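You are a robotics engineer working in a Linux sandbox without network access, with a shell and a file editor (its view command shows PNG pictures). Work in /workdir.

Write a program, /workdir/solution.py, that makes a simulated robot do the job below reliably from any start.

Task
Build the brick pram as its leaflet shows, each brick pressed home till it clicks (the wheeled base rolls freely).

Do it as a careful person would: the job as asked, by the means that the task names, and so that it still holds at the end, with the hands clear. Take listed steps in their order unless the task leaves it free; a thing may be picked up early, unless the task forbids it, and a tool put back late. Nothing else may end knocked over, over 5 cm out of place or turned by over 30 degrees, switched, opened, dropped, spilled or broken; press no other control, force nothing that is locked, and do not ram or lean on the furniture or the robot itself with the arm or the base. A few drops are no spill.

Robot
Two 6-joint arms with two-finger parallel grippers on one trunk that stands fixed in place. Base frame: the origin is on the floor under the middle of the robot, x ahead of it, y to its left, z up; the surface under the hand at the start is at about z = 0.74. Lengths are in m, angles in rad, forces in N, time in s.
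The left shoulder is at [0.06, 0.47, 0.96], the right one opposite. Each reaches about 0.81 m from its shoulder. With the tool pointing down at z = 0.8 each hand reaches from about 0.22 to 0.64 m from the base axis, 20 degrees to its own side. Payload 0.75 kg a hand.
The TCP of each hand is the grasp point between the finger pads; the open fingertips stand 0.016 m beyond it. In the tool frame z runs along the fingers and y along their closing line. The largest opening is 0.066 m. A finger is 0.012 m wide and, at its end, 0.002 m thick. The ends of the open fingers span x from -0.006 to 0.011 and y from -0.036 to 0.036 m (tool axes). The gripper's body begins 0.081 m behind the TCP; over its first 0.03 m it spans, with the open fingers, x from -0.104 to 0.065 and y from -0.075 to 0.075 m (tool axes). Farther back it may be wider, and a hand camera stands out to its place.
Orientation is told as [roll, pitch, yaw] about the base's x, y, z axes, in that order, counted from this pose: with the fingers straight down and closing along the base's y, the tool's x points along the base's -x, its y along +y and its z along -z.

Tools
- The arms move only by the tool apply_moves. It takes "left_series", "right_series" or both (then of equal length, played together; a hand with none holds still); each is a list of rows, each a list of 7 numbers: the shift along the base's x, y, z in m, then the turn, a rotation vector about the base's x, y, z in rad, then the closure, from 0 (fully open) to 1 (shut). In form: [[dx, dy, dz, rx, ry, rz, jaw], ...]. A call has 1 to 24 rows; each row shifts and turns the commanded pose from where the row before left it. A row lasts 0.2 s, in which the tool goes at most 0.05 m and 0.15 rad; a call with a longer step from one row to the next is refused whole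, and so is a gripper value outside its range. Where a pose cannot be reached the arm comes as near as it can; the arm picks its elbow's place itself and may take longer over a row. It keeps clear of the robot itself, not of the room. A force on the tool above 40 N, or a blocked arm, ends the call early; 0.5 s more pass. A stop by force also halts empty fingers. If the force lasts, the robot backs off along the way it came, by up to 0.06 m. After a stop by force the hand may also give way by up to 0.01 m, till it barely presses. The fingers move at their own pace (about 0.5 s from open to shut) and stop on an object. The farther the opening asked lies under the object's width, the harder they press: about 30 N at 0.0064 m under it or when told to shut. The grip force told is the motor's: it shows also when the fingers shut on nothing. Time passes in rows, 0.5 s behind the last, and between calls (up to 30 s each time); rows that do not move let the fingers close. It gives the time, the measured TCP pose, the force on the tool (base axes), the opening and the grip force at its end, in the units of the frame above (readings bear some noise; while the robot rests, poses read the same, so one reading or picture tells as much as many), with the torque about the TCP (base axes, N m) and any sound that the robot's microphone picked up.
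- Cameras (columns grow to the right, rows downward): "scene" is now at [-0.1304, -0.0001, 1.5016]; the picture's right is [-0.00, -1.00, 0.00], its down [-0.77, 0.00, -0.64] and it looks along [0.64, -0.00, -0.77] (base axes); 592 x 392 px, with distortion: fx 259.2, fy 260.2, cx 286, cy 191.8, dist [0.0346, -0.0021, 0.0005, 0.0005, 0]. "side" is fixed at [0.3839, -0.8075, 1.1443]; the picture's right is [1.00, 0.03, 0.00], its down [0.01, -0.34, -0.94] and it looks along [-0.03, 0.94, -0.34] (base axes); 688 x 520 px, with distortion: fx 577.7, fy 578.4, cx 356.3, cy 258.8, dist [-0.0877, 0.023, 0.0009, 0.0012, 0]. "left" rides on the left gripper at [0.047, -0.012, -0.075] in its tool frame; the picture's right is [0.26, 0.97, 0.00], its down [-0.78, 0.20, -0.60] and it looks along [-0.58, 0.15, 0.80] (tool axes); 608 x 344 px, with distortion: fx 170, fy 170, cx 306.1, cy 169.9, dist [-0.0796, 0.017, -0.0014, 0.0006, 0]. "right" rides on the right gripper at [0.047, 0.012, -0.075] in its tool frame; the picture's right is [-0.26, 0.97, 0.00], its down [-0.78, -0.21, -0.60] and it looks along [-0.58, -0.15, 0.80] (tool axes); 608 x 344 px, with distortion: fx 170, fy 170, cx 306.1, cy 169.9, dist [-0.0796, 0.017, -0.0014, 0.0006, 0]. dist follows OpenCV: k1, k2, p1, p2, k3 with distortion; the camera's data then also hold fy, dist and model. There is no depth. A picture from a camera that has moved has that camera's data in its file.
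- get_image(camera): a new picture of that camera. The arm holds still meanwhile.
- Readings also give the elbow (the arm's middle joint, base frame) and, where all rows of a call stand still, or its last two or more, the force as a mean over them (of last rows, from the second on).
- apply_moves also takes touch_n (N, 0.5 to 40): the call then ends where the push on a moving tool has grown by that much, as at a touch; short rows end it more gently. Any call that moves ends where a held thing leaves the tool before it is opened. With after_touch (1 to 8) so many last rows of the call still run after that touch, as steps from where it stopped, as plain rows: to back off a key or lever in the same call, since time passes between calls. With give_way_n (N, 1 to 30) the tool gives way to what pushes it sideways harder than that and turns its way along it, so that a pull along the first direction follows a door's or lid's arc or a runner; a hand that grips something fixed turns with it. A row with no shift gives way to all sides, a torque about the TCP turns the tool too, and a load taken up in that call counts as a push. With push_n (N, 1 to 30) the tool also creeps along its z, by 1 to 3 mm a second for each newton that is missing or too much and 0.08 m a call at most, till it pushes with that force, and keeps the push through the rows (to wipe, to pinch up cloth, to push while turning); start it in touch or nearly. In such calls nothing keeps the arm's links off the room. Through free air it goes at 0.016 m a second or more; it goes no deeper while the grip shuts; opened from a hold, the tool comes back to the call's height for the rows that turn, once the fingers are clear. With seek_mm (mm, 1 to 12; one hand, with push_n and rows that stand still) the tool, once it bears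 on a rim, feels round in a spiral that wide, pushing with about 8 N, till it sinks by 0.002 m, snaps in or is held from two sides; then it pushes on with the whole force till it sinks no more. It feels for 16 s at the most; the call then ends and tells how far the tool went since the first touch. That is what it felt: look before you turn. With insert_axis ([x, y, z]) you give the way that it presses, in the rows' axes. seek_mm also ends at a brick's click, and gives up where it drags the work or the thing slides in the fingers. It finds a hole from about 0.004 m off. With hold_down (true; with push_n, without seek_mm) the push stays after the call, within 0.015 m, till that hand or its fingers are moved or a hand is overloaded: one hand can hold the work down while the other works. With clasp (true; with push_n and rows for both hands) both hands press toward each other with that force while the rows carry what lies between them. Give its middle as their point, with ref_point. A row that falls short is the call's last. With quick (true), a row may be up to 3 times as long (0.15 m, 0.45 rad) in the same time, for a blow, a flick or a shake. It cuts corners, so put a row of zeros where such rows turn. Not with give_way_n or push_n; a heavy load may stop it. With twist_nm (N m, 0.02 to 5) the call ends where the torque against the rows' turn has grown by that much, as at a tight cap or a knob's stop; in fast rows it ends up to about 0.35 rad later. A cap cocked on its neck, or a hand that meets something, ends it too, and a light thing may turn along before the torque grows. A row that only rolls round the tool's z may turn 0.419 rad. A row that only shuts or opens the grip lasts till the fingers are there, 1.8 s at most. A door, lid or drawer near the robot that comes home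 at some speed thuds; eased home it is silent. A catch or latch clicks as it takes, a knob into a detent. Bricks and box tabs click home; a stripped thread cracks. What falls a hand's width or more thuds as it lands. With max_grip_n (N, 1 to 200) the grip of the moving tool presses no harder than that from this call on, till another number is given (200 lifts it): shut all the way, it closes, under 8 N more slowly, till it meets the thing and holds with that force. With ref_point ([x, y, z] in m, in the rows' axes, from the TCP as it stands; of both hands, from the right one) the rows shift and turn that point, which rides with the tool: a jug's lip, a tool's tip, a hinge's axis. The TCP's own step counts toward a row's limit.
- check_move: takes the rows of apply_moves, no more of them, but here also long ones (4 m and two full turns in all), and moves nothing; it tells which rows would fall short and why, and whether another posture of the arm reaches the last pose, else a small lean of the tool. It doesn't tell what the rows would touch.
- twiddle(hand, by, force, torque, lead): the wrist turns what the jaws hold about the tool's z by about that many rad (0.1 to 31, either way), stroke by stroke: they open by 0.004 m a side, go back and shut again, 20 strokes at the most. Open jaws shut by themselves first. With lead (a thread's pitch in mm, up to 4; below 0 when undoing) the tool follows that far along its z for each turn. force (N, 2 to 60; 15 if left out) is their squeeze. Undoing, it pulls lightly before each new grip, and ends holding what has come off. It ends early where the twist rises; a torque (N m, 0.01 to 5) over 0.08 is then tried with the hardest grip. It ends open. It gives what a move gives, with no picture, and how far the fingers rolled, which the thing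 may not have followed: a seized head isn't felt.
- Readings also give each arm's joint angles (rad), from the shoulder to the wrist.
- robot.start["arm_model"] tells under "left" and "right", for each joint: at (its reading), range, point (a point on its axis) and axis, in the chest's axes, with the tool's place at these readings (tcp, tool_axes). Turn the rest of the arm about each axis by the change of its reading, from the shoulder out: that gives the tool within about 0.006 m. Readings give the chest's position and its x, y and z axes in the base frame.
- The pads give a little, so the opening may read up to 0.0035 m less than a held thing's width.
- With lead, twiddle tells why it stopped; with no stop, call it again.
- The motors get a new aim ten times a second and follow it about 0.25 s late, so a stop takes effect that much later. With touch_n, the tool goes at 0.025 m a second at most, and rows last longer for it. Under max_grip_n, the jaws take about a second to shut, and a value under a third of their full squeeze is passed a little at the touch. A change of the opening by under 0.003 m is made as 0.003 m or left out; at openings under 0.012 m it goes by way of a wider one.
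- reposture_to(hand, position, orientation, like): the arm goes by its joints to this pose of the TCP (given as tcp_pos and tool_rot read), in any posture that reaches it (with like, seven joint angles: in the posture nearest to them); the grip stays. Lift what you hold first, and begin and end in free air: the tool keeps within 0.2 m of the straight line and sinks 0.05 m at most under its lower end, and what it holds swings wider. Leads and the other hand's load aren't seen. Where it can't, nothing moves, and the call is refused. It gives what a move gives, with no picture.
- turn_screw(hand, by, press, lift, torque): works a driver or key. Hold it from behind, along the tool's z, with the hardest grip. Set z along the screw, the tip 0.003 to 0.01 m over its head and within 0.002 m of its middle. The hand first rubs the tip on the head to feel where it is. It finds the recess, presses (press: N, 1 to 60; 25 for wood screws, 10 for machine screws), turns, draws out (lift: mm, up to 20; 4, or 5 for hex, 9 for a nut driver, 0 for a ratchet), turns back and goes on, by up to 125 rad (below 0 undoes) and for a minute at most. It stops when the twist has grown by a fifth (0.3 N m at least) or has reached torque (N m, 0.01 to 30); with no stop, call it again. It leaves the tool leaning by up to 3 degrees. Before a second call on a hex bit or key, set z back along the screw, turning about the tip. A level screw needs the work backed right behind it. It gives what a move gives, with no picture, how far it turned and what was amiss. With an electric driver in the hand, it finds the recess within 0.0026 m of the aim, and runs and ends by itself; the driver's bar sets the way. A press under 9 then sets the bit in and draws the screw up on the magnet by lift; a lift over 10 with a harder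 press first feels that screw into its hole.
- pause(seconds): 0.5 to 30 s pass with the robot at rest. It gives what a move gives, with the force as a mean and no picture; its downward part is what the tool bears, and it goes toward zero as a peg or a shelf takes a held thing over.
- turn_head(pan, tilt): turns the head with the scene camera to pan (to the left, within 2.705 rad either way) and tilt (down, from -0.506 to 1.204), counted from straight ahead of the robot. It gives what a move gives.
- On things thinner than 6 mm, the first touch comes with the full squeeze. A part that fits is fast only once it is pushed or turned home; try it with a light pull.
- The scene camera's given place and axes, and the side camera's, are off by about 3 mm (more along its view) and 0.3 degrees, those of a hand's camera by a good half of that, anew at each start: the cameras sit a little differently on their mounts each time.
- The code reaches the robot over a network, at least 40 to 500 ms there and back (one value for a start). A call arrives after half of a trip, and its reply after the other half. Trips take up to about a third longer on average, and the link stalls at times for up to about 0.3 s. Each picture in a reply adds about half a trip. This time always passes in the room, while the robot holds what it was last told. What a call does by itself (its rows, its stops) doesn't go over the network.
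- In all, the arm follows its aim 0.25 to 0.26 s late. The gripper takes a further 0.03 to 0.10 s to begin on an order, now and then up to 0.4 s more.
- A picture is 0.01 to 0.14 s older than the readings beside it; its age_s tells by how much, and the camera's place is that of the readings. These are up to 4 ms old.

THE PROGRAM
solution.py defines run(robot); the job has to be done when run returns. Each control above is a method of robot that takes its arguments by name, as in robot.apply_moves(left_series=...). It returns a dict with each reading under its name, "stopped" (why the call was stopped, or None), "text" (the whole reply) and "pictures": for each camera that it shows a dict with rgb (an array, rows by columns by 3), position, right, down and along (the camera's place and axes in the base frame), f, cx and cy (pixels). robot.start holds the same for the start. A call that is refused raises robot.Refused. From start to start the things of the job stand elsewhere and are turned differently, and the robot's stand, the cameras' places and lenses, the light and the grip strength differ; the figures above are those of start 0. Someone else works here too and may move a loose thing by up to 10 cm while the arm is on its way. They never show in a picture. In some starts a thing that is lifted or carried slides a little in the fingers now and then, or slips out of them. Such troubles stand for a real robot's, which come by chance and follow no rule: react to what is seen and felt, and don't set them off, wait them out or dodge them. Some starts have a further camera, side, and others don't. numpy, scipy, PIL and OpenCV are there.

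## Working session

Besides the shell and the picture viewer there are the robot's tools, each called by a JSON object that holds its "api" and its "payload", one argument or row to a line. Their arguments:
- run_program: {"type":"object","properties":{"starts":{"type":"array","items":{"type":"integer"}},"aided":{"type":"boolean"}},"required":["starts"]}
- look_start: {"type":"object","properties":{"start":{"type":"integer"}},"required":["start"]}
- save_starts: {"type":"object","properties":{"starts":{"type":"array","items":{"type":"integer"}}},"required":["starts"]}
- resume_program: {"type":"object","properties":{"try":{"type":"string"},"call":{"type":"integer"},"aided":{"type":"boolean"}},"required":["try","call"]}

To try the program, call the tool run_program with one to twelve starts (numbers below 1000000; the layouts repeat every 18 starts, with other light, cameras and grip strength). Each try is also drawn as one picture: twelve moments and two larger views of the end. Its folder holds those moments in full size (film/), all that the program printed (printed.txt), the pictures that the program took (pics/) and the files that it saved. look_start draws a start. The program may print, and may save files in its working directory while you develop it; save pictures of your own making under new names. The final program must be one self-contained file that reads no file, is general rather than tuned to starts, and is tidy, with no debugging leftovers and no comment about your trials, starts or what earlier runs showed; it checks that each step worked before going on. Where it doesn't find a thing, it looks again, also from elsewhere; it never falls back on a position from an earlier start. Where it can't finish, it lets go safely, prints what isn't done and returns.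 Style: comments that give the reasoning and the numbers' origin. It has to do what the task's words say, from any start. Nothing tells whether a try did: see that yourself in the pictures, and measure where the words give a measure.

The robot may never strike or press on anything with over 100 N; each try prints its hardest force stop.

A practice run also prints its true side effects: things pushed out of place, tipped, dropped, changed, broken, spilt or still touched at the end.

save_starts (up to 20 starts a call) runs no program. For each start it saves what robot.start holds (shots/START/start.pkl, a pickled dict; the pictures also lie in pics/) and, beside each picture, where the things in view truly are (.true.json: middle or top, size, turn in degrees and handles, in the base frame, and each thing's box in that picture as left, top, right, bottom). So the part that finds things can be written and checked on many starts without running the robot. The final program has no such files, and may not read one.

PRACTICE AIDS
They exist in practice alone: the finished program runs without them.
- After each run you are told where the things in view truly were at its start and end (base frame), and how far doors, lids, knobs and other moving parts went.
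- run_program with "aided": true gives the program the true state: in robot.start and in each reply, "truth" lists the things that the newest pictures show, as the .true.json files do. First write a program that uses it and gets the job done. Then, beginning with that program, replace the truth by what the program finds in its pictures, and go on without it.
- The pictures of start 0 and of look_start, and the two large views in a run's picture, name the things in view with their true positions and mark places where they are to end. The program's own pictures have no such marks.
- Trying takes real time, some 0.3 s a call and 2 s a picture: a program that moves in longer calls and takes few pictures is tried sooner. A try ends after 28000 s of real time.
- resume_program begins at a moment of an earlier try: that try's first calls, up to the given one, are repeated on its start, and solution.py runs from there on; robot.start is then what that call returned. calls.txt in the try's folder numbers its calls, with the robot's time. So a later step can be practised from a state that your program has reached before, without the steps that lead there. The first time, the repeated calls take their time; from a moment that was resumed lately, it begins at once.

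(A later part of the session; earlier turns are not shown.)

View /workdir/tmp/a.png

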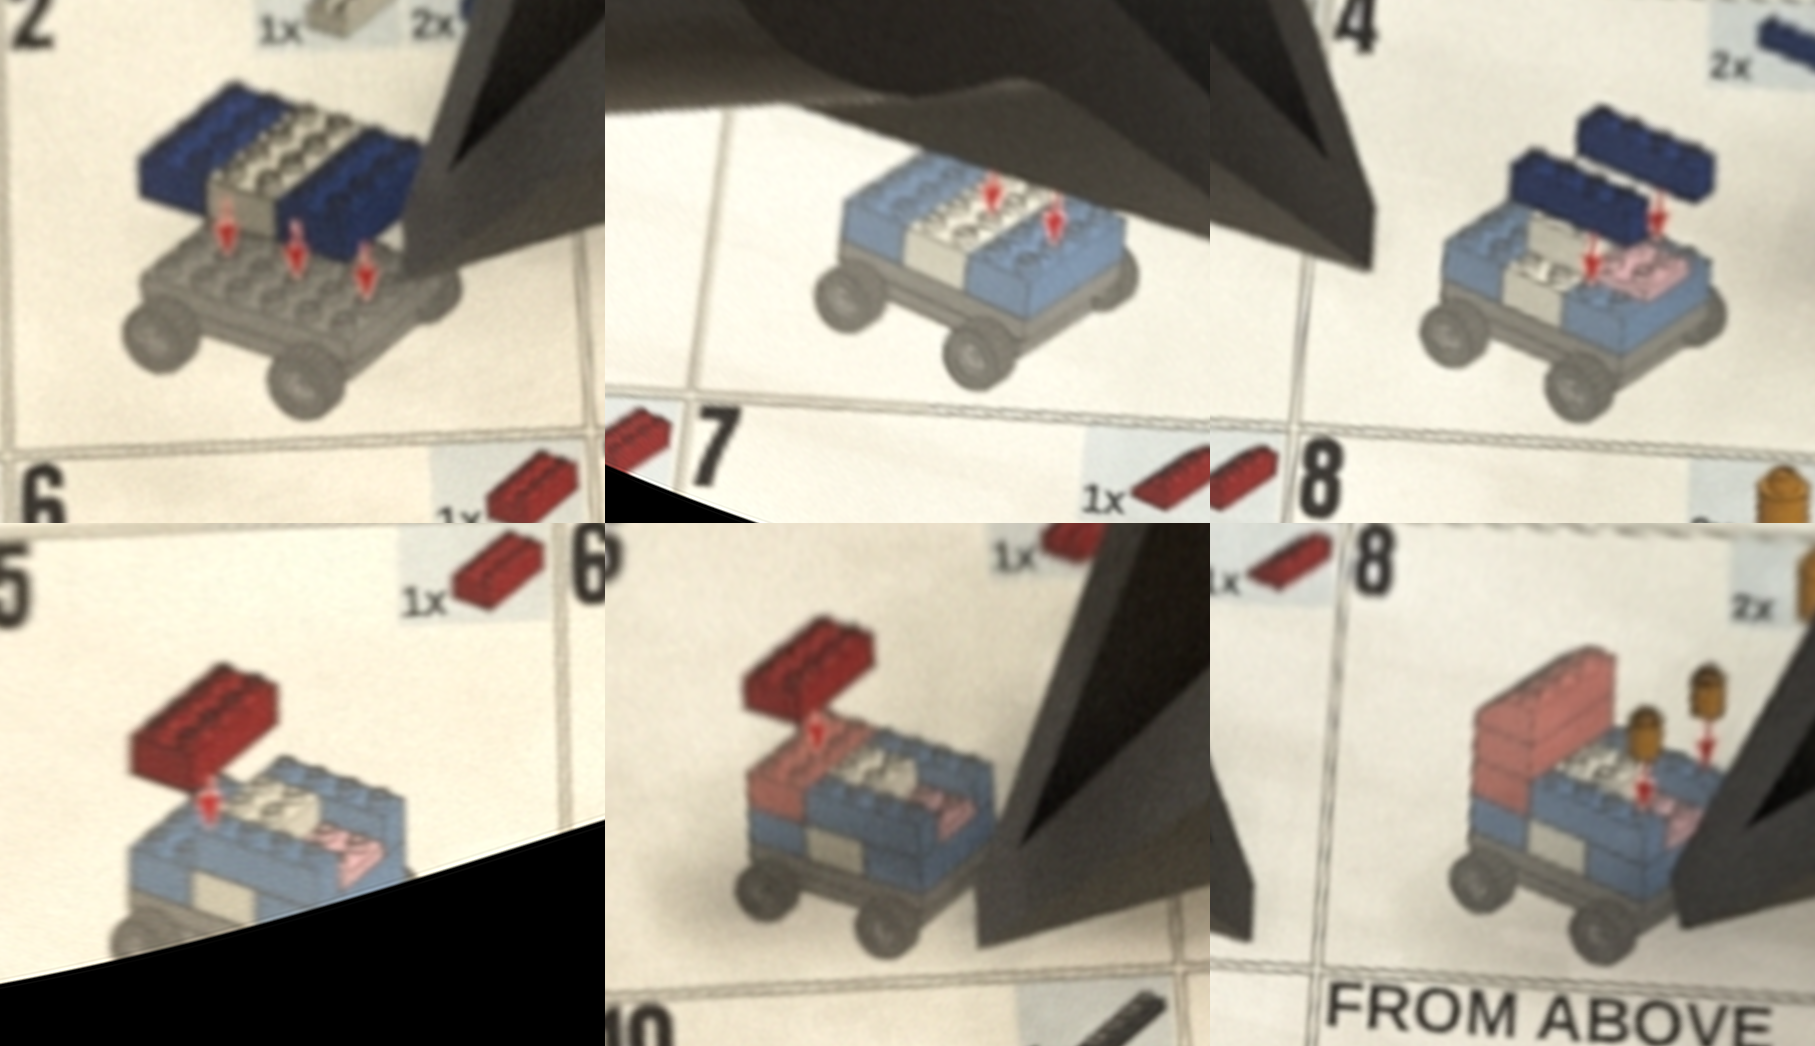

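View /workdir/tmp/b.png

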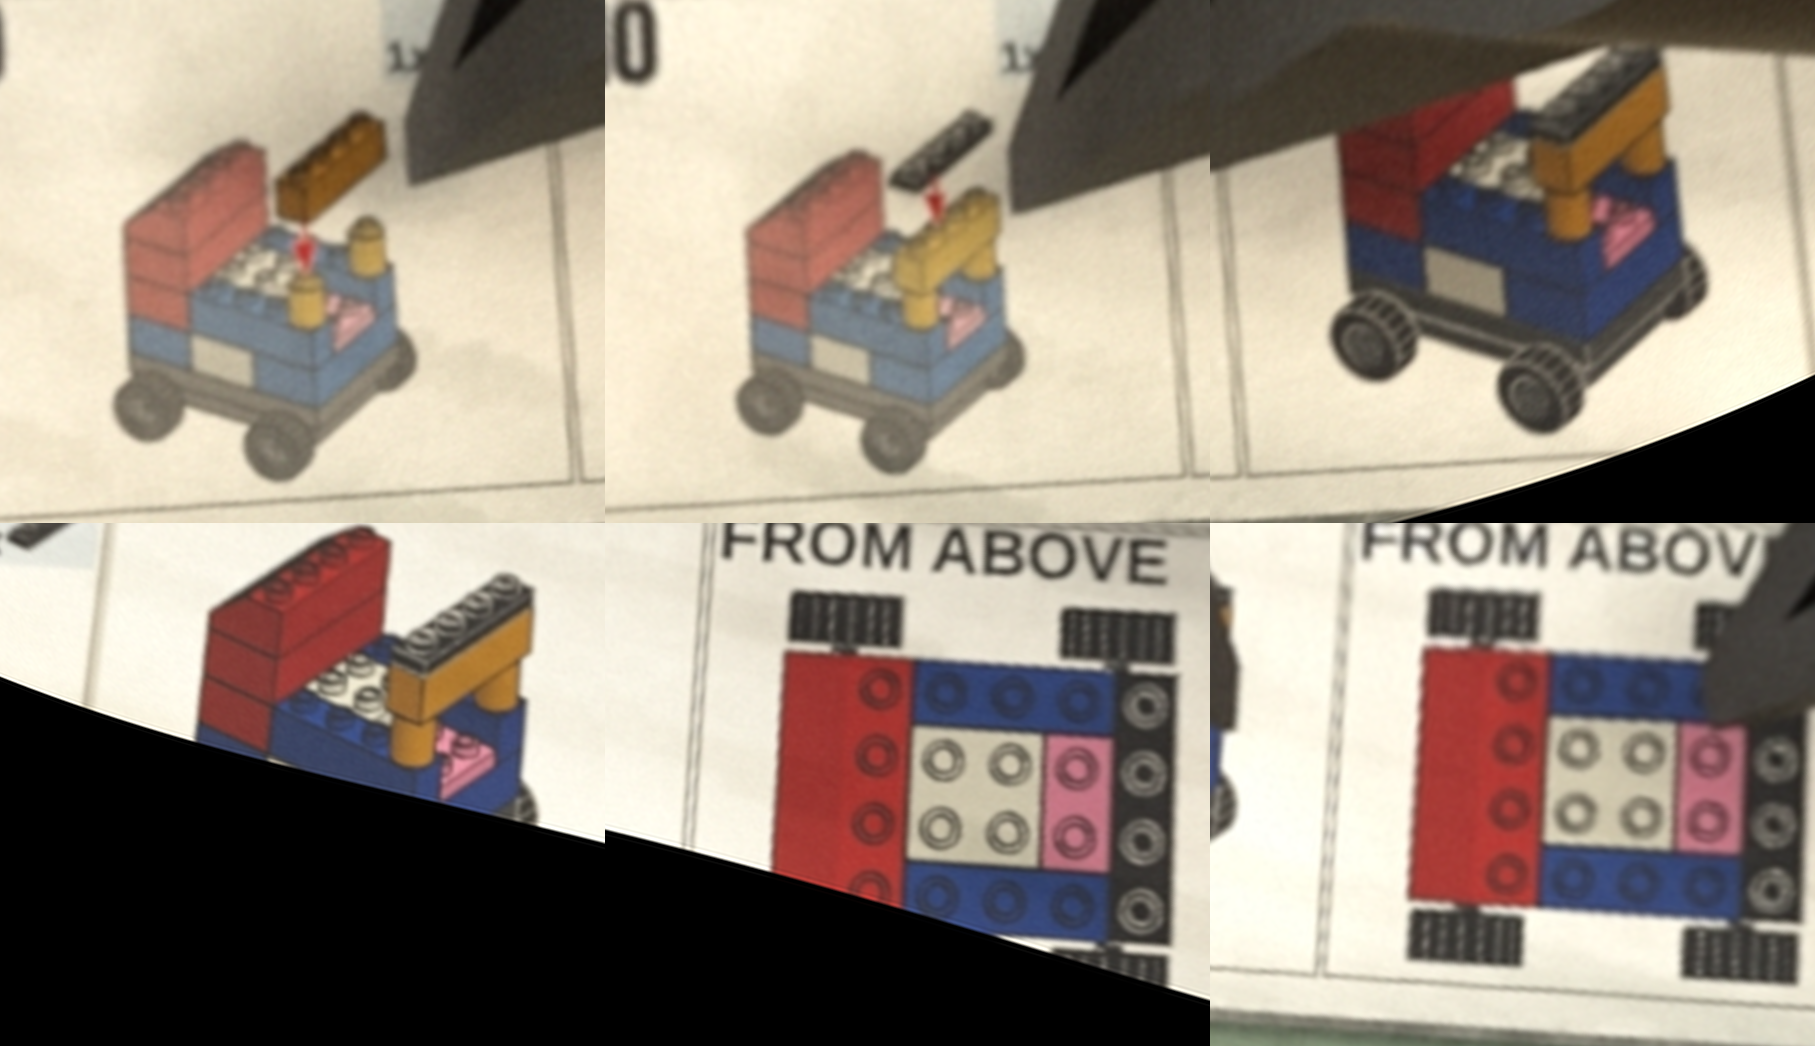

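```bash
cd /workdir
cat > solution.py <<'E'
import numpy as np, pickle, os, sys
from scipy.spatial.transform import Rotation as Rot
R0=np.diag([-1.,1,-1])
def toolR(rpy): return Rot.from_euler('xyz',rpy).as_matrix()@R0
def run(robot):
    st=robot.start
    cmd={h:[np.array(st[h+'_tcp_pos']),toolR(st[h+'_tool_rot'])] for h in('left','right')}
    log=[]
    def goto(h,p,R,jaw=0,hold=0,v=0.03,tag=''):
        p0,Ra=cmd[h]; rv=Rot.from_matrix(R@Ra.T).as_rotvec(); d=np.array(p)-p0
        n=int(max(1,np.ceil(max(np.linalg.norm(d)/v,np.linalg.norm(rv)/0.1))))
        rows=[list(d/n)+list(rv/n)+[jaw]]*n+[[0]*6+[jaw]]*hold
        for i in range(0,len(rows),24):
            r=robot.apply_moves(**{h+'_series':rows[i:i+24]})
        cmd[h]=[np.array(p,float),R]
        print(tag,'%.1f'%r['clock'],'cmd',np.round(np.array(p)*1e3,1),'err',np.round((np.array(r[h+'_tcp_pos'])-p)*1e3,1),r[h+'_tool_rot'],r[h+'_joint angles'],r[h+'_ft_force'])
        return r
    h='left'
    p=np.array([0.38,0.08,0.85])
    goto(h,p,R0)
    for i in range(4): goto(h,p,R0,tag='wait')
    goto(h,p,R0,hold=10,tag='waitlong')
    for ax in range(3):
        for s in [1]*6+[-1]*6:
            p=p.copy(); p[ax]+=0.001*s
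            goto(h,p,R0,tag='ax%d'%ax)
    for i in range(3):
        p=p-[0,0,0.01]; goto(h,p,R0,tag='down')
        goto(h,p,R0,tag='wait')
    for i in range(3):
        p=p+[0,0,0.01]; goto(h,p,R0,tag='up')
        goto(h,p,R0,tag='wait')
    r=robot.pause(seconds=3); print(r['text'])
    print(robot.check_move(left_series=[[0.3,0,0,0,0,0,0]]))
E
```

```text
(no output)
```

{"api": "run_program", "payload": {
  "starts": [0]
}}

```text
start 0: the program ran to its end; ended at 69 s after 56 calls; force stops 0; side effects: none; picture: runs/005_start0/film.png
truly, at the start (base frame, m): dark grey wheeled base middle [0.416, 0.023, 0.767], turned 2.0 degrees; blue two-by-four brick middle [0.403, -0.299, 0.761], turned 98.0 degrees; white two-by-four brick middle [0.327, 0.243, 0.761], turned 92.0 degrees; blue two-by-four brick middle [0.391, 0.215, 0.761], turned 94.0 degrees; white two-by-two brick middle [0.389, 0.363, 0.761], turned 95.0 degrees; pink two-by-two building plate middle [0.394, 0.296, 0.754], turned 87.0 degrees; blue one-by-four brick middle [0.423, -0.217, 0.761], turned 138.0 degrees; blue one-by-four brick middle [0.279, -0.152, 0.761], turned 92.0 degrees; red two-by-four brick middle [0.406, -0.145, 0.761], turned 93.0 degrees; red two-by-four brick middle [0.326, 0.342, 0.761], turned 93.0 degrees; red two-by-four sloped brick middle [0.338, -0.15, 0.761], turned 3.0 degrees; yellow round brick middle [0.269, 0.369, 0.761], turned -90.0 degrees; yellow round brick middle [0.276, -0.222, 0.761], turned 115.0 degrees; yellow one-by-four brick middle [0.27, 0.192, 0.761], turned 92.0 degrees; black one-by-four building plate middle [0.269, 0.293, 0.754], turned -90.0 degrees; toy wheel middle [0.381, 0.063, 0.763], turned to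 0.0 degrees (shut 0.0, open 360.0)
truly, at the end (base frame, m): dark grey wheeled base middle [0.416, 0.023, 0.767], turned 2.0 degrees; blue two-by-four brick middle [0.403, -0.299, 0.761], turned 98.0 degrees; white two-by-four brick middle [0.327, 0.243, 0.761], turned 92.0 degrees; blue two-by-four brick middle [0.391, 0.215, 0.761], turned 94.0 degrees; white two-by-two brick middle [0.389, 0.363, 0.761], turned 95.0 degrees; pink two-by-two building plate middle [0.394, 0.296, 0.754], turned 87.0 degrees; blue one-by-four brick middle [0.423, -0.217, 0.761], turned 138.0 degrees; blue one-by-four brick middle [0.279, -0.152, 0.761], turned 92.0 degrees; red two-by-four brick middle [0.406, -0.145, 0.761], turned 93.0 degrees; red two-by-four brick middle [0.326, 0.342, 0.761], turned 93.0 degrees; red two-by-four sloped brick middle [0.338, -0.15, 0.761], turned 3.0 degrees; yellow round brick middle [0.269, 0.369, 0.761], turned -90.0 degrees; yellow round brick middle [0.276, -0.222, 0.761], turned 115.0 degrees; yellow one-by-four brick middle [0.27, 0.192, 0.761], turned 92.0 degrees; black one-by-four building plate middle [0.269, 0.293, 0.754], turned -90.0 degrees; toy wheel middle [0.381, 0.063, 0.763], turned to 0.0 degrees (shut 0.0, open 360.0)
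truly, parts that move: toy wheel turns from 0 (shut) to 360 (open) degrees: 0 at the start, 0 to 0 on the way, 0 at the end
] [0.883, 0.653, 0.0, 1.354, 0.0, 1.126, 0.883] [1.0, -1.0, 1.5]
wait 55.1 cmd [380.  80. 830.] err [-0.6  1.8  4.6] [-0.005, -0.005, 0.002] [0.883, 0.654, 0.0, 1.356, 0.0, 1.126, 0.883] [1.2, -0.6, 0.6]
down 56.2 cmd [380.  80. 820.] err [-0.4  1.2  6.5] [-0.007, -0.007, 0.002] [0.883, 0.667, 0.0, 1.363, 0.0, 1.105, 0.883] [0.1, -1.0, 0.9]
wait 57.3 cmd [380.  80. 820.] err [-0.5  1.6  5.4] [-0.005, -0.007, 0.001] [0.883, 0.668, 0.0, 1.363, 0.0, 1.101, 0.883] [-0.5, -0.8, 2.5]
up 58.4 cmd [380.  80. 830.] err [-2.6  4.2 -4.5] [0.007, 0.003, 0.002] [0.883, 0.668, 0.0, 1.365, 0.0, 1.117, 0.883] [-1.4, 3.2, -1.3]
wait 59.5 cmd [380.  80. 830.] err [-2.5  4.1 -4.3] [0.007, 0.003, 0.002] [0.883, 0.668, 0.0, 1.363, 0.0, 1.119, 0.883] [-1.4, 1.9, 0.1]
up 60.8 cmd [380.  80. 840.] err [ -4.2   5.9 -12.1] [0.019, 0.014, 0.002] [0.883, 0.667, 0.0, 1.356, 0.0, 1.143, 0.883] [-1.3, 1.6, -2.2]
wait 61.9 cmd [380.  80. 840.] err [ -4.    5.7 -11.4] [0.019, 0.014, 0.002] [0.883, 0.667, 0.0, 1.354, 0.0, 1.145, 0.883] [-0.3, 2.0, -1.5]
up 63.0 cmd [380.  80. 850.] err [ -4.9   6.6 -17.8] [0.028, 0.021, 0.002] [0.883, 0.665, 0.0, 1.346, 0.0, 1.168, 0.883] [-0.3, 0.0, -2.0]
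wait 64.1 cmd [380.  80. 850.] err [ -4.7   6.6 -17. ] [0.028, 0.021, 0.002] [0.883, 0.663, 0.0, 1.346, 0.0, 1.168, 0.883] [-0.1, 0.8, -2.1]
clock: 68.0
left_tcp_pos: [0.3759, 0.0858, 0.8348]
left_tool_rot: [0.025, 0.018, 0.002]
left_ft_force: [1.1, -1.8, -2.4]
left_mean force: [0.16, -0.32, -2.44]
left_moment: [-0.07, -0.05, 0.05]
left_width: 0.0659
left_gripper_force: 0.1
left_joint angles: [0.883, 0.661, 0.0, 1.342, 0.0, 1.169, 0.883]
left_elbow: [0.207, 0.291, 1.16]
right_tcp_pos: [0.2818, -0.0676, 1.0476]
right_tool_rot: [-0.012, 0.009, 0.002]
right_ft_force: [-0.2, -0.2, 0.0]
right_mean force: [-0.19, -0.32, 0.11]
right_moment: [-0.01, 0.0, 0.01]
right_width: 0.0659
right_gripper_force: 0.0
right_joint angles: [1.066, 0.37, 0.0, 1.103, 0.002, 1.684, 1.065]
right_elbow: [0.1391, -0.3271, 1.218]
chest position: [0.0001, 0.0003, 0.96]
chest axes: [[1.0, 0.0, 0.0], [0.0, 1.0, 0.0], [0.0, 0.0, 1.0]]
head pan, tilt: [-0.002, 0.88]
{'stopped': None, 'text': 'left hand would fall short: row 1 (row 1: joint 2 at its end (1 is at the shoulder); short by 0.159 m and 0.0 rad; no clear posture reaches the last pose from here)', 'left hand would fall short': 'row 1 (row 1: joint 2 at its end (1 is at the shoulder); short by 0.159 m and 0.0 rad; no clear posture reaches the last pose from here)', 'pictures': {}}
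```

```bash
cd /workdir; cat $(ls -d runs/* | tail -1)/printed.txt | head -45
```

```text
 2.2 cmd [380.  80. 850.] err [-2.8  4.7  2.2] [0.004, 0.003, 0.002] [0.881, 0.623, 0.0, 1.347, 0.0, 1.176, 0.883] [-4.0, 4.3, 0.6]
wait 3.3 cmd [380.  80. 850.] err [-2.2  3.5  1.5] [0.002, 0.002, 0.002] [0.883, 0.628, 0.0, 1.342, 0.0, 1.175, 0.885] [-3.6, 3.5, 0.2]
wait 4.4 cmd [380.  80. 850.] err [-2.1  3.2  1.6] [0.002, 0.0, 0.002] [0.883, 0.628, 0.0, 1.34, 0.0, 1.175, 0.885] [-2.4, 3.9, 0.0]
wait 5.5 cmd [380.  80. 850.] err [-2.   3.   1.6] [0.0, 0.0, 0.002] [0.883, 0.628, 0.0, 1.34, 0.0, 1.175, 0.885] [-2.8, 3.5, -0.3]
wait 6.6 cmd [380.  80. 850.] err [-1.9  2.5  1.5] [0.0, 0.0, 0.002] [0.883, 0.628, 0.0, 1.34, 0.0, 1.173, 0.885] [-2.2, 3.2, 0.7]
waitlong 9.8 cmd [380.  80. 850.] err [-1.8  2.   1.5] [0.0, 0.0, 0.002] [0.883, 0.63, 0.0, 1.339, 0.0, 1.173, 0.885] [-1.7, 1.8, 0.2]
ax0 10.9 cmd [381.  80. 850.] err [-2.9  2.1  1.5] [0.0, -0.002, 0.002] [0.883, 0.63, 0.0, 1.339, 0.0, 1.173, 0.885] [-2.3, 2.5, 0.8]
ax0 11.9 cmd [382.  80. 850.] err [-3.7  1.9  1. ] [0.0, 0.0, 0.002] [0.883, 0.632, 0.0, 1.337, 0.0, 1.173, 0.885] [-2.8, 4.6, -0.7]
ax0 13.1 cmd [383.  80. 850.] err [-3.6  0.9  1.5] [-0.002, -0.004, 0.002] [0.883, 0.634, 0.0, 1.33, 0.0, 1.175, 0.885] [-3.0, 3.9, 0.5]
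ax0 14.2 cmd [384.  80. 850.] err [-3.5  0.8  2.2] [-0.002, -0.004, 0.003] [0.881, 0.635, 0.0, 1.325, 0.0, 1.178, 0.883] [-4.7, 4.6, 0.2]
ax0 15.3 cmd [385.  80. 850.] err [-4.3  0.7  1.9] [-0.002, -0.002, 0.003] [0.881, 0.637, 0.0, 1.325, 0.0, 1.178, 0.883] [-3.4, 4.3, 0.2]
ax0 16.4 cmd [386.  80. 850.] err [-4.   1.7  1.8] [-0.002, -0.004, 0.002] [0.878, 0.637, 0.0, 1.323, 0.0, 1.178, 0.88] [-3.4, 3.9, 0.4]
ax0 17.5 cmd [385.  80. 850.] err [-2.8  1.7  1.8] [-0.002, -0.004, 0.002] [0.878, 0.637, 0.0, 1.323, 0.0, 1.178, 0.88] [0.1, 0.8, 0.5]
ax0 18.7 cmd [384.  80. 850.] err [-1.8  1.8  1.7] [-0.002, -0.004, 0.002] [0.878, 0.639, 0.0, 1.323, 0.0, 1.178, 0.88] [-1.6, 0.3, 0.8]
ax0 20.0 cmd [383.  80. 850.] err [-0.9  1.8  1.5] [-0.002, -0.002, 0.002] [0.878, 0.639, 0.0, 1.323, 0.0, 1.178, 0.88] [1.5, -0.3, 1.3]
ax0 21.3 cmd [382.  80. 850.] err [-0.6  2.2  0.5] [0.0, 0.0, 0.002] [0.88, 0.639, 0.0, 1.326, 0.0, 1.178, 0.88] [1.7, -1.3, 0.5]
ax0 22.4 cmd [381.  80. 850.] err [-0.6  1.9  0.3] [0.002, 0.0, 0.002] [0.881, 0.639, 0.0, 1.326, 0.0, 1.178, 0.881] [2.3, -1.8, 1.1]
ax0 23.4 cmd [380.  80. 850.] err [-0.8  3.1 -2. ] [0.005, 0.003, 0.002] [0.881, 0.639, 0.0, 1.333, 0.0, 1.175, 0.883] [2.4, -2.6, 1.2]
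ax1 24.6 cmd [380.  81. 850.] err [-1.7  3.  -3.3] [0.007, 0.005, 0.001] [0.881, 0.639, 0.0, 1.34, 0.0, 1.173, 0.883] [2.3, -1.9, 0.1]
ax1 25.7 cmd [380.  82. 850.] err [-2.4  2.9 -4.5] [0.008, 0.007, 0.002] [0.881, 0.639, 0.0, 1.346, 0.0, 1.169, 0.883] [2.1, -2.7, 0.9]
ax1 26.8 cmd [380.  83. 850.] err [-2.5  2.  -4.6] [0.008, 0.007, 0.002] [0.881, 0.639, 0.0, 1.346, 0.0, 1.169, 0.883] [2.4, -2.4, -0.1]
ax1 27.9 cmd [380.  84. 850.] err [-4.   3.1 -7.8] [0.014, 0.011, 0.002] [0.881, 0.639, 0.0, 1.358, 0.0, 1.164, 0.883] [2.8, -3.5, -1.4]
ax1 29.0 cmd [380.  85. 850.] err [-4.7  2.8 -8.8] [0.015, 0.012, 0.002] [0.881, 0.639, 0.0, 1.361, 0.0, 1.162, 0.883] [2.7, -4.0, -0.8]
ax1 30.1 cmd [380.  86. 850.] err [-3.9  3.3 -9.5] [0.015, 0.012, 0.002] [0.878, 0.637, 0.0, 1.365, 0.0, 1.161, 0.88] [3.3, -4.0, 0.1]
ax1 31.2 cmd [380.  85. 850.] err [-3.9  4.5 -9.5] [0.015, 0.012, 0.002] [0.878, 0.637, 0.0, 1.365, 0.0, 1.159, 0.88] [0.9, -0.6, -0.7]
ax1 32.4 cmd [380.  84. 850.] err [-3.8  5.5 -9.2] [0.015, 0.012, 0.002] [0.878, 0.637, 0.0, 1.365, 0.0, 1.159, 0.88] [0.4, -0.9, -0.7]
ax1 33.6 cmd [380.  83. 850.] err [-3.8  6.4 -9.2] [0.015, 0.012, 0.002] [0.878, 0.637, 0.0, 1.365, 0.0, 1.161, 0.88] [-1.1, 2.0, -2.1]
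ax1 34.7 cmd [380.  82. 850.] err [-3.2  6.3 -7.6] [0.012, 0.009, 0.002] [0.878, 0.637, 0.0, 1.36, 0.0, 1.162, 0.88] [-1.3, 3.2, -1.7]
ax1 35.9 cmd [380.  81. 850.] err [-2.6  6.4 -6.4] [0.011, 0.009, 0.002] [0.878, 0.635, 0.0, 1.356, 0.0, 1.164, 0.88] [-1.8, 2.8, -0.6]
ax1 36.9 cmd [380.  80. 850.] err [-2.2  6.1 -4.5] [0.009, 0.005, 0.001] [0.88, 0.635, 0.0, 1.349, 0.0, 1.168, 0.881] [-0.8, 3.2, -0.1]
ax2 38.1 cmd [380.  80. 851.] err [-2.2  5.9 -5.1] [0.009, 0.007, 0.002] [0.88, 0.635, 0.0, 1.347, 0.0, 1.169, 0.881] [-2.7, 3.5, -0.4]
ax2 39.2 cmd [380.  80. 852.] err [-2.1  5.5 -6. ] [0.009, 0.007, 0.002] [0.88, 0.635, 0.0, 1.347, 0.0, 1.171, 0.881] [-1.3, 3.7, -0.5]
ax2 40.4 cmd [380.  80. 853.] err [-2.2  5.7 -6.2] [0.01, 0.007, 0.002] [0.88, 0.635, 0.0, 1.346, 0.0, 1.173, 0.881] [-2.3, 3.2, -0.5]
ax2 41.5 cmd [380.  80. 854.] err [-2.7  5.5 -7. ] [0.01, 0.007, 0.002] [0.881, 0.635, 0.0, 1.344, 0.0, 1.176, 0.883] [-1.6, 0.4, -0.9]
ax2 42.7 cmd [380.  80. 855.] err [-2.8  5.5 -7.6] [0.012, 0.009, 0.002] [0.881, 0.635, 0.0, 1.344, 0.0, 1.178, 0.883] [-1.7, 2.7, -1.4]
ax2 43.8 cmd [380.  80. 856.] err [-2.5  5.1 -7.5] [0.011, 0.007, 0.002] [0.881, 0.635, 0.0, 1.34, 0.0, 1.18, 0.883] [-1.6, 1.9, -1.2]
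ax2 44.9 cmd [380.  80. 855.] err [-2.4  4.9 -6.2] [0.011, 0.007, 0.002] [0.881, 0.635, 0.0, 1.339, 0.0, 1.182, 0.883] [-0.9, 2.0, -0.8]
ax2 46.2 cmd [380.  80. 854.] err [-2.4  4.7 -5. ] [0.011, 0.007, 0.002] [0.881, 0.635, 0.0, 1.339, 0.0, 1.182, 0.883] [0.8, -0.7, -0.1]
ax2 47.3 cmd [380.  80. 853.] err [-2.4  4.6 -4. ] [0.011, 0.007, 0.002] [0.881, 0.635, 0.0, 1.339, 0.0, 1.182, 0.883] [1.1, -0.3, 0.2]
ax2 48.4 cmd [380.  80. 852.] err [-2.3  4.  -3.2] [0.007, 0.005, 0.002] [0.881, 0.635, 0.0, 1.339, 0.0, 1.178, 0.883] [0.1, 0.5, 0.4]
ax2 49.5 cmd [380.  80. 851.] err [-2.3  3.9 -2.2] [0.007, 0.005, 0.002] [0.883, 0.635, 0.0, 1.339, 0.0, 1.176, 0.883] [0.4, 0.3, 0.5]
ax2 50.6 cmd [380.  80. 850.] err [-2.   3.5 -1.2] [0.005, 0.003, 0.002] [0.883, 0.635, 0.0, 1.339, 0.0, 1.175, 0.883] [0.7, -1.5, 0.8]
down 51.7 cmd [380.  80. 840.] err [-0.3  1.5  6.3] [-0.007, -0.007, 0.002] [0.883, 0.635, 0.0, 1.346, 0.0, 1.15, 0.883] [0.5, -1.1, 1.2]
wait 52.8 cmd [380.  80. 840.] err [-0.5  1.6  5.8] [-0.007, -0.007, 0.002] [0.883, 0.637, 0.0, 1.347, 0.0, 1.148, 0.883] [0.3, -0.4, 1.4]
down 53.9 cmd [380.  80. 830.] err [-0.3  1.4  5.5] [-0.005, -0.007, 0.002] [0.883, 0.653, 0.0, 1.354, 0.0, 1.126, 0.883] [1.0, -1.0, 1.5]
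```

```bash
cd /workdir; cat > tmp/kin.py <<'E'
import numpy as np
from scipy.spatial.transform import Rotation as Rot
R0=np.diag([-1.,1,-1])
def toolR(rpy): return Rot.from_euler('xyz',rpy).as_matrix()@R0
def rot(v):
    v=np.asarray(v,float); a=np.linalg.norm(v)
    if a<1e-12: return np.eye(3)
    k=v/a; Kx=np.array([[0,-k[2],k[1]],[k[2],0,-k[0]],[-k[1],k[0],0]])
    return np.eye(3)+np.sin(a)*Kx+(1-np.cos(a))*Kx@Kx
def logR(R): return Rot.from_matrix(R).as_rotvec()
USE=[0,1,3,4,5,6]
class Kin:
    def __init__(s,st,h):
        m=st['arm_model'][h]; c=np.array(st['chest position'])
        s.q0=np.array(m['at'])[USE]; s.pt=np.array(m['point'])[USE]+c
        s.ax=np.array(m['axis'])[USE]; s.ax/=np.linalg.norm(s.ax,axis=1)[:,None]
        s.p0=np.array(m['tcp'])+c; U,_,V=np.linalg.svd(np.array(m['tool_axes']).T); s.R0=U@V
        s.rng=np.array(m['range'])[USE]
    def fk(s,q):
        R=np.eye(3);t=np.zeros(3);ax=[];pt=[]
        for i in range(6):
            ax.append(R@s.ax[i]);pt.append(R@s.pt[i]+t)
            Ri=rot(s.ax[i]*(q[i]-s.q0[i])); t=R@(s.pt[i]-Ri@s.pt[i])+t; R=R@Ri
        p=R@s.p0+t; ax=np.array(ax); pt=np.array(pt)
        return p,R@s.R0,np.vstack([np.cross(ax,p-pt).T,ax.T]),pt
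    def ik(s,p,R,q):
        q=np.array(q,float)
        for _ in range(50):
            pp,RR,J,_=s.fk(q); e=np.r_[p-pp,logR(R@RR.T)]
            if np.abs(e).max()<1e-7: break
            d=np.linalg.solve(J.T@J+1e-7*np.eye(6),J.T@e); q+=d*min(1,0.3/np.abs(d).max())
        return q
    def read(s,r,h):
        return s.ik(np.array(r[h+'_tcp_pos']),toolR(r[h+'_tool_rot']),np.array(r[h+'_joint angles'])[USE])
E
cat > solution.py <<'E'
import sys,pickle; sys.path.insert(0,'/workdir/tmp')
from kin import *
def run(robot):
    st=robot.start; h='left'; k=Kin(st,h)
    log=[]
    cmd=[np.array(st[h+'_tcp_pos']),R0]
    def goq(q,jaw=0,hold=0,tag='',v=0.03,**kw):
        p,R,_,_=k.fk(q)
        p0,Ra=cmd; rv=logR(R@Ra.T); d=p-p0
        n=int(max(1,np.ceil(max(np.linalg.norm(d)/v,np.linalg.norm(rv)/0.1))))
        rows=[list(d/n)+list(rv/n)+[jaw]]*n+[[0]*6+[jaw]]*hold
        for i in range(0,len(rows),24):
            r=robot.apply_moves(**{h+'_series':rows[i:i+24]},**kw)
        cmd[:]=[p,R]
        log.append((tag,q.copy(),r))
        return r
    p=np.array([0.38,0.08,0.88])
    r=robot.reposture_to(hand=h,position=list(p),orientation=[0,0,0]); print(r['text'])
    cmd[:]=[p,R0]
    q0=k.ik(p,R0,k.q0)
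    goq(q0,hold=5)
    for j in range(6):
        step=[0.004,0.008,0.008,0.008,0.008,0.008][j]
        q=q0.copy()
        for s in [1]*6+[-1]*14+[1]*8:
            q[j]+=s*step; goq(q,tag='j%d'%j)
    # press on the board
    p=np.array([0.38,0.12,0.79]); q=k.ik(p,R0,q0); goq(q,jaw=1,hold=5)
    for i in range(14):
        p[2]-=0.006; q=k.ik(p,R0,q0); r=goq(q,jaw=1,hold=3,tag='press')
        print(p[2],r[h+'_tcp_pos'],r[h+'_tool_rot'],r[h+'_mean force'],r[h+'_moment'],r['stopped'])
        if r['stopped'] or r[h+'_mean force'][2]>28: break
    p[2]=0.85; goq(k.ik(p,R0,q0),jaw=1)
    pickle.dump((st,log),open('log.pkl','wb'))
E
```

```text
(no output)
```

{"api": "run_program", "payload": {
  "starts": [0],
  "aided": true
}}

```text
start 0: the program ran to its end; ended at 212 s after 179 calls; force stops 1, the hardest at 42 N; side effects: none; picture: runs/006_start0/film.png
truly, at the start (base frame, m): dark grey wheeled base middle [0.416, 0.023, 0.767], turned 2.0 degrees; blue two-by-four brick middle [0.403, -0.299, 0.761], turned 98.0 degrees; white two-by-four brick middle [0.327, 0.243, 0.761], turned 92.0 degrees; blue two-by-four brick middle [0.391, 0.215, 0.761], turned 94.0 degrees; white two-by-two brick middle [0.389, 0.363, 0.761], turned 95.0 degrees; pink two-by-two building plate middle [0.394, 0.296, 0.754], turned 87.0 degrees; blue one-by-four brick middle [0.423, -0.217, 0.761], turned 138.0 degrees; blue one-by-four brick middle [0.279, -0.152, 0.761], turned 92.0 degrees; red two-by-four brick middle [0.406, -0.145, 0.761], turned 93.0 degrees; red two-by-four brick middle [0.326, 0.342, 0.761], turned 93.0 degrees; red two-by-four sloped brick middle [0.338, -0.15, 0.761], turned 3.0 degrees; yellow round brick middle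 [0.269, 0.369, 0.761], turned -90.0 degrees; yellow round brick middle [0.276, -0.222, 0.761], turned 115.0 degrees; yellow one-by-four brick middle [0.27, 0.192, 0.761], turned 92.0 degrees; black one-by-four building plate middle [0.269, 0.293, 0.754], turned -90.0 degrees; toy wheel middle [0.381, 0.063, 0.763], turned to 0.0 degrees (shut 0.0, open 360.0)
truly, at the end (base frame, m): dark grey wheeled base middle [0.417, 0.021, 0.767], turned 2.0 degrees; blue two-by-four brick middle [0.405, -0.301, 0.761], turned 98.0 degrees; white two-by-four brick middle [0.328, 0.241, 0.761], turned 92.0 degrees; blue two-by-four brick middle [0.393, 0.213, 0.761], turned 94.0 degrees; white two-by-two brick middle [0.391, 0.361, 0.761], turned 95.0 degrees; pink two-by-two building plate middle [0.396, 0.294, 0.754], turned 87.0 degrees; blue one-by-four brick middle [0.424, -0.22, 0.761], turned 138.0 degrees; blue one-by-four brick middle [0.28, -0.154, 0.761], turned 92.0 degrees; red two-by-four brick middle [0.407, -0.147, 0.761], turned 93.0 degrees; red two-by-four brick middle [0.328, 0.34, 0.761], turned 93.0 degrees; red two-by-four sloped brick middle [0.339, -0.152, 0.761], turned 3.0 degrees; yellow round brick middle [0.27, 0.367, 0.761], turned -90.0 degrees; yellow round brick middle [0.277, -0.224, 0.761], turned 115.0 degrees; yellow one-by-four brick middle [0.271, 0.19, 0.761], turned 92.0 degrees; black one-by-four building plate middle [0.271, 0.291, 0.754], turned -90.0 degrees; toy wheel middle [0.383, 0.06, 0.763], turned to -0.7 degrees (shut 0.0, open 360.0)
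truly, parts that move: toy wheel turns from 0 (shut) to 360 (open) degrees: 0 at the start, -0.7 to 0 on the way, -0.7 at the end
clock: 1.4
left_tcp_pos: [0.3778, 0.085, 0.874]
left_tool_rot: [0.018, 0.014, -0.003]
left_ft_force: [-4.1, 4.5, 0.4]
left_moment: [0.06, 0.09, 0.0]
left_width: 0.0659
left_gripper_force: 0.0
left_joint angles: [0.881, 0.607, 0.0, 1.299, 0.0, 1.258, 0.876]
left_elbow: [0.2, 0.2998, 1.172]
right_tcp_pos: [0.2817, -0.0683, 1.048]
right_tool_rot: [-0.012, 0.007, 0.002]
right_ft_force: [-2.4, -4.3, -3.4]
right_moment: [0.08, -0.04, 0.01]
right_width: 0.0659
right_gripper_force: 0.1
right_joint angles: [1.066, 0.367, 0.0, 1.107, 0.002, 1.682, 1.065]
right_elbow: [0.1389, -0.3269, 1.2191]
chest position: [0.0001, 0.0003, 0.96]
chest axes: [[1.0, 0.0, 0.0], [0.0, 1.0, 0.0], [0.0, 0.0, 1.0]]
head pan, tilt: [-0.002, 0.88]
0.784 [0.3765, 0.1218, 0.7806] [0.009, 0.007, 0.0] [-0.37, -0.26, 1.21] [0.06, 0.12, 0.04] None
0.778 [0.3767, 0.1216, 0.7748] [0.007, 0.007, 0.0] [-0.59, -0.12, 1.8] [0.08, 0.09, 0.07] None
0.772 [0.3765, 0.122, 0.7683] [0.009, 0.007, 0.0] [-0.27, -0.11, 1.44] [0.04, 0.08, 0.04] None
0.766 [0.3766, 0.1221, 0.766] [0.009, 0.008, -0.001] [-3.33, 3.26, 9.24] [0.12, 0.2, 0.01] None
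0.76 [0.3775, 0.1214, 0.766] [0.005, 0.005, -0.004] [-6.04, 6.51, 19.68] [0.18, 0.35, -0.02] None
0.754 [0.3776, 0.1213, 0.7658] [0.005, 0.004, -0.006] [-11.63, 12.94, 25.53] [0.19, 0.38, -0.1] None
0.748 [0.3793, 0.1216, 0.7664] [0.003, 0.0, -0.005] [-13.94, 15.44, 33.05] [0.02, 0.03, -0.01] stopped in row 3 (left hand): the force on the tool passed its limit at 42 N (the readings are from after the stop); the commanded pose is now the measured one
```

```bash
cd /workdir; cat > tmp/an.py <<'E'
import sys,pickle,glob; sys.path.insert(0,'/workdir/tmp')
from kin import *
np.set_printoptions(precision=1,suppress=True,linewidth=200)
st,log=pickle.load(open(sorted(glob.glob('runs/*'))[-1]+'/log.pkl','rb'))
h='left';k=Kin(st,h)
q0=log[0][1]
for j in range(6):
    print('joint',j)
    L=[(q,r) for t,q,r in log if t=='j%d'%j]
    print(' cmd',np.array([(q-q0)[j]*1e3 for q,r in L]))
    print(' got',np.array([(k.read(r,h)-q0)[j]*1e3 for q,r in L]))
    print(' lag',np.array([(q-k.read(r,h))[j]*1e3 for q,r in L]))
    print(' tau',np.array([(k.fk(q)[2].T@np.r_[r[h+'_ft_force'],r[h+'_moment']])[j]*10 for q,r in L]))
for t,q,r in log:
    if t=='press':
        qm=k.read(r,h); print((q-qm)*1e3,(k.fk(qm)[2].T@np.r_[r[h+'_mean force'],r[h+'_moment']])*10,(qm-np.array(r[h+'_joint angles'])[USE])*1e3)
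E
python3 tmp/an.py
```

```text
joint 0
 cmd [  4.   8.  12.  16.  20.  24.  20.  16.  12.   8.   4.   0.  -4.  -8. -12. -16. -20. -24. -28. -32. -28. -24. -20. -16. -12.  -8.  -4.   0.]
 got [  1.5   5.9   7.   12.9  20.4  21.1  21.5  20.6  16.8  13.1   7.3   1.1  -2.8  -3.1  -5.3 -13.6 -18.1 -21.7 -24.8 -27.  -26.6 -27.2 -23.4 -20.1 -16.7 -12.7  -7.   -2.3]
 lag [ 2.5  2.1  5.   3.1 -0.4  2.9 -1.5 -4.6 -4.8 -5.1 -3.3 -1.1 -1.2 -4.9 -6.7 -2.4 -1.9 -2.3 -3.2 -5.  -1.4  3.2  3.4  4.1  4.7  4.7  3.   2.3]
 tau [-3.4 -0.3  0.1 -1.3 -0.  -4.9  1.8 -3.2  4.6  0.2  0.5 -2.  -0.7  0.3  1.2  1.  -2.5  1.4  2.2 -2.5  3.4 -0.5 -2.5  0.4 -2.5 -2.  -3.9  1.8]
joint 1
 cmd [  8.  16.  24.  32.  40.  48.  40.  32.  24.  16.   8.   0.  -8. -16. -24. -32. -40. -48. -56. -64. -56. -48. -40. -32. -24. -16.  -8.   0.]
 got [ 13.9  17.7  29.8  37.2  40.7  53.5  53.8  54.   53.6  52.9  51.1  45.8  40.5  27.8  24.   10.6   4.6   1.8  -4.8 -18.5 -19.1 -20.4 -19.1 -19.3 -15.2 -11.3  -4.7   8.2]
 lag [ -5.9  -1.7  -5.8  -5.2  -0.7  -5.5 -13.8 -22.  -29.6 -36.9 -43.1 -45.8 -48.5 -43.8 -48.  -42.6 -44.6 -49.8 -51.2 -45.5 -36.9 -27.6 -20.9 -12.7  -8.8  -4.7  -3.3  -8.2]
 tau [  0.5  -5.5   3.1   0.7 -12.8   1.4  -2.7   6.    4.6   7.1   2.8  11.   10.8   1.1   9.6  -4.1   5.9  11.7  10.5   2.2  -1.1   3.4   1.1  -1.1   8.6  -7.3  -3.    7.4]
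joint 2
 cmd [  8.  16.  24.  32.  40.  48.  40.  32.  24.  16.   8.   0.  -8. -16. -24. -32. -40. -48. -56. -64. -56. -48. -40. -32. -24. -16.  -8.   0.]
 got [  9.   13.2  19.2  25.3  34.3  47.5  47.   46.6  33.8  27.7  17.4  12.1   2.9  -8.8 -10.3 -16.7 -24.2 -30.8 -46.9 -45.8 -45.8 -43.7 -38.3 -27.6 -19.2 -13.5  -5.5  -1. ]
 lag [ -1.    2.8   4.8   6.7   5.7   0.5  -7.  -14.6  -9.8 -11.7  -9.4 -12.1 -10.9  -7.2 -13.7 -15.3 -15.8 -17.2  -9.1 -18.2 -10.2  -4.3  -1.7  -4.4  -4.8  -2.5  -2.5   1. ]
 tau [-4.5 -6.4 -1.6 -4.  -4.7 -8.9 -4.7 13.7 12.1  7.6 19.5  2.9 16.1 10.1 14.3 13.8 17.3 12.  14.   9.1 -9.9 -9.3 -9.  -8.1 -6.5 -8.4 -6.8 -7.8]
joint 3
 cmd [  8.  16.  24.  32.  40.  48.  40.  32.  24.  16.   8.  -0.  -8. -16. -24. -32. -40. -48. -56. -64. -56. -48. -40. -32. -24. -16.  -8.  -0.]
 got [  7.   10.8  21.2  29.1  35.   40.5  46.4  37.5  28.7  21.2  12.3  -0.6  -7.2 -13.  -25.1 -23.8 -38.  -44.8 -51.8 -64.3 -59.2 -51.2 -48.  -32.6 -23.8 -16.4  -8.1  -1.4]
 lag [ 1.   5.2  2.8  2.9  5.   7.5 -6.4 -5.5 -4.7 -5.2 -4.3  0.6 -0.8 -3.   1.1 -8.2 -2.  -3.2 -4.2  0.3  3.2  3.2  8.   0.6 -0.2  0.4  0.1  1.4]
 tau [-0.2 -0.9 -0.8 -0.6  1.1 -0.1  0.4  0.7  1.7 -0.8  0.  -0.9 -1.2  0.5  0.9  0.1 -0.2 -1.5  0.7 -0.4 -0.7 -0.6 -1.1  0.4 -1.4 -0.2  1.1 -0.5]
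joint 4
 cmd [  8.  16.  24.  32.  40.  48.  40.  32.  24.  16.   8.   0.  -8. -16. -24. -32. -40. -48. -56. -64. -56. -48. -40. -32. -24. -16.  -8.   0.]
 got [ 11.5  12.2  15.7  26.2  34.7  41.3  43.7  33.9  30.7  17.2  11.5   2.7   1.7 -10.  -17.  -28.5 -31.6 -41.2 -54.2 -53.4 -56.7 -48.6 -52.5 -49.8 -25.3 -20.4 -20.3  -6.3]
 lag [ -3.5   3.8   8.3   5.8   5.3   6.7  -3.7  -1.9  -6.7  -1.2  -3.5  -2.7  -9.7  -6.   -7.   -3.5  -8.4  -6.8  -1.8 -10.6   0.7   0.6  12.5  17.8   1.3   4.4  12.3   6.3]
 tau [10.7 -2.6 -2.1 -0.8 -2.9 -3.1  3.6 -1.8  4.2 -3.4 -5.5 -4.6  6.3  1.9  3.3 -4.8  4.5  0.2 -1.   0.1 -4.5 -1.6 -5.6 -1.1  7.5 -0.9 -3.   5.5]
joint 5
 cmd [  8.  16.  24.  32.  40.  48.  40.  32.  24.  16.   8.   0.  -8. -16. -24. -32. -40. -48. -56. -64. -56. -48. -40. -32. -24. -16.  -8.   0.]
 got [  5.5  12.5  22.   30.4  38.4  44.2  44.3  39.4  25.7  20.8  16.3   6.9   1.1 -12.5 -16.9 -19.4 -31.2 -45.  -49.  -53.9 -54.  -51.8 -46.9 -37.1 -28.3 -20.9 -11.5  -4.7]
 lag [  2.5   3.5   2.    1.6   1.6   3.8  -4.3  -7.4  -1.7  -4.8  -8.3  -6.9  -9.1  -3.5  -7.1 -12.6  -8.8  -3.   -7.  -10.1  -2.    3.8   6.9   5.1   4.3   4.9   3.5   4.7]
 tau [ 0.1 -0.3  0.   0.3 -0.2  0.   0.   0.4  0.3 -0.1  0.1  0.1  0.2  0.4  0.3  0.2  0.4  0.3  0.2  0.5  0.2  0.  -0.3  0.1  0.1  0.1  0.   0.1]
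[-3.3 -2.9 -8.4  1.1 -0.1 -3.9] [ 1.7 -4.3 -1.4  1.4  1.4  0.4] [ 0.9  0.8 -1.2 -2.3  1.8  2.3]
[-2.7 -2.7 -8.2 -0.6  0.9 -2.3] [ 1.7 -6.7 -1.9  1.4  1.8  0.7] [ 0.3  0.4 -1.   1.4 -0.5  0.7]
[-3.  -3.5 -8.7  1.1  0.8 -3.6] [ 0.9 -5.8 -2.1  0.9  1.1  0.4] [ 0.6 -0.6  0.5 -0.3  0.5  2. ]
[-2.4  3.8 -7.6  0.2 -8.2 -1.5] [  1.2 -32.2  -1.3   1.   11.7   0.1] [-0.   0.5  0.   0.6 -0.5 -0.1]
[ -1.8  16.   -6.7  -0.4 -16.3   2.5] [  0.6 -71.9  -8.    1.1  21.7  -0.2] [-0.6 -0.2 -0.7  1.2 -0.1 -0.1]
[ -2.1  28.3  -6.9   0.6 -27.8   3.5] [  0.5 -82.7  11.5   0.4  39.   -1. ] [-0.3  0.3 -0.7  0.3 -1.2 -1.2]
[  0.3  42.3  -7.1   2.6 -37.4   3.7] [  -0.6 -115.6    3.    -0.2   42.    -0.1] [-0.7  0.2 -0.2  0.2 -1.8 -0.3]
```

```bash
cd /workdir
cat > solution.py <<'E'
import sys,pickle,time; sys.path.insert(0,'/workdir/tmp')
from kin import *
def run(robot):
    st=robot.start; H=('left','right'); k={h:Kin(st,h) for h in H}
    log=[]; cmd={}; q0={}
    t0=time.time()
    for h,p in (('left',[0.38,0.12,0.86]),('right',[0.44,-0.1,0.86])):
        r=robot.reposture_to(hand=h,position=p,orientation=[0,0,0])
        cmd[h]=[np.array(p),R0]; q0[h]=k[h].ik(np.array(p),R0,k[h].q0)
    def goq(dq,n=1,tag=''):
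        kw={}
        for h in H:
            p,R,_,_=k[h].fk(q0[h]+dq)
            p0,Ra=cmd[h]; rv=logR(R@Ra.T); d=p-p0
            kw[h+'_series']=[list(d/n)+list(rv/n)+[0]]*n; cmd[h]=[p,R]
        r=robot.apply_moves(**kw)
        log.append((tag,dq.copy(),r))
    dq=np.zeros(6); goq(dq,5)
    for s in [1]*25+[-1]*25:
        dq=dq+s*0.0012*np.array([1,1,1,1,1,1]); goq(dq,tag='fine')
    for s in [1]*10+[-1]*10:
        dq=dq+s*0.008; goq(dq,n=8,tag='slow')
    print(time.time()-t0)
    pickle.dump((st,log,q0),open('log.pkl','wb'))
E
```

```text
(no output)
```

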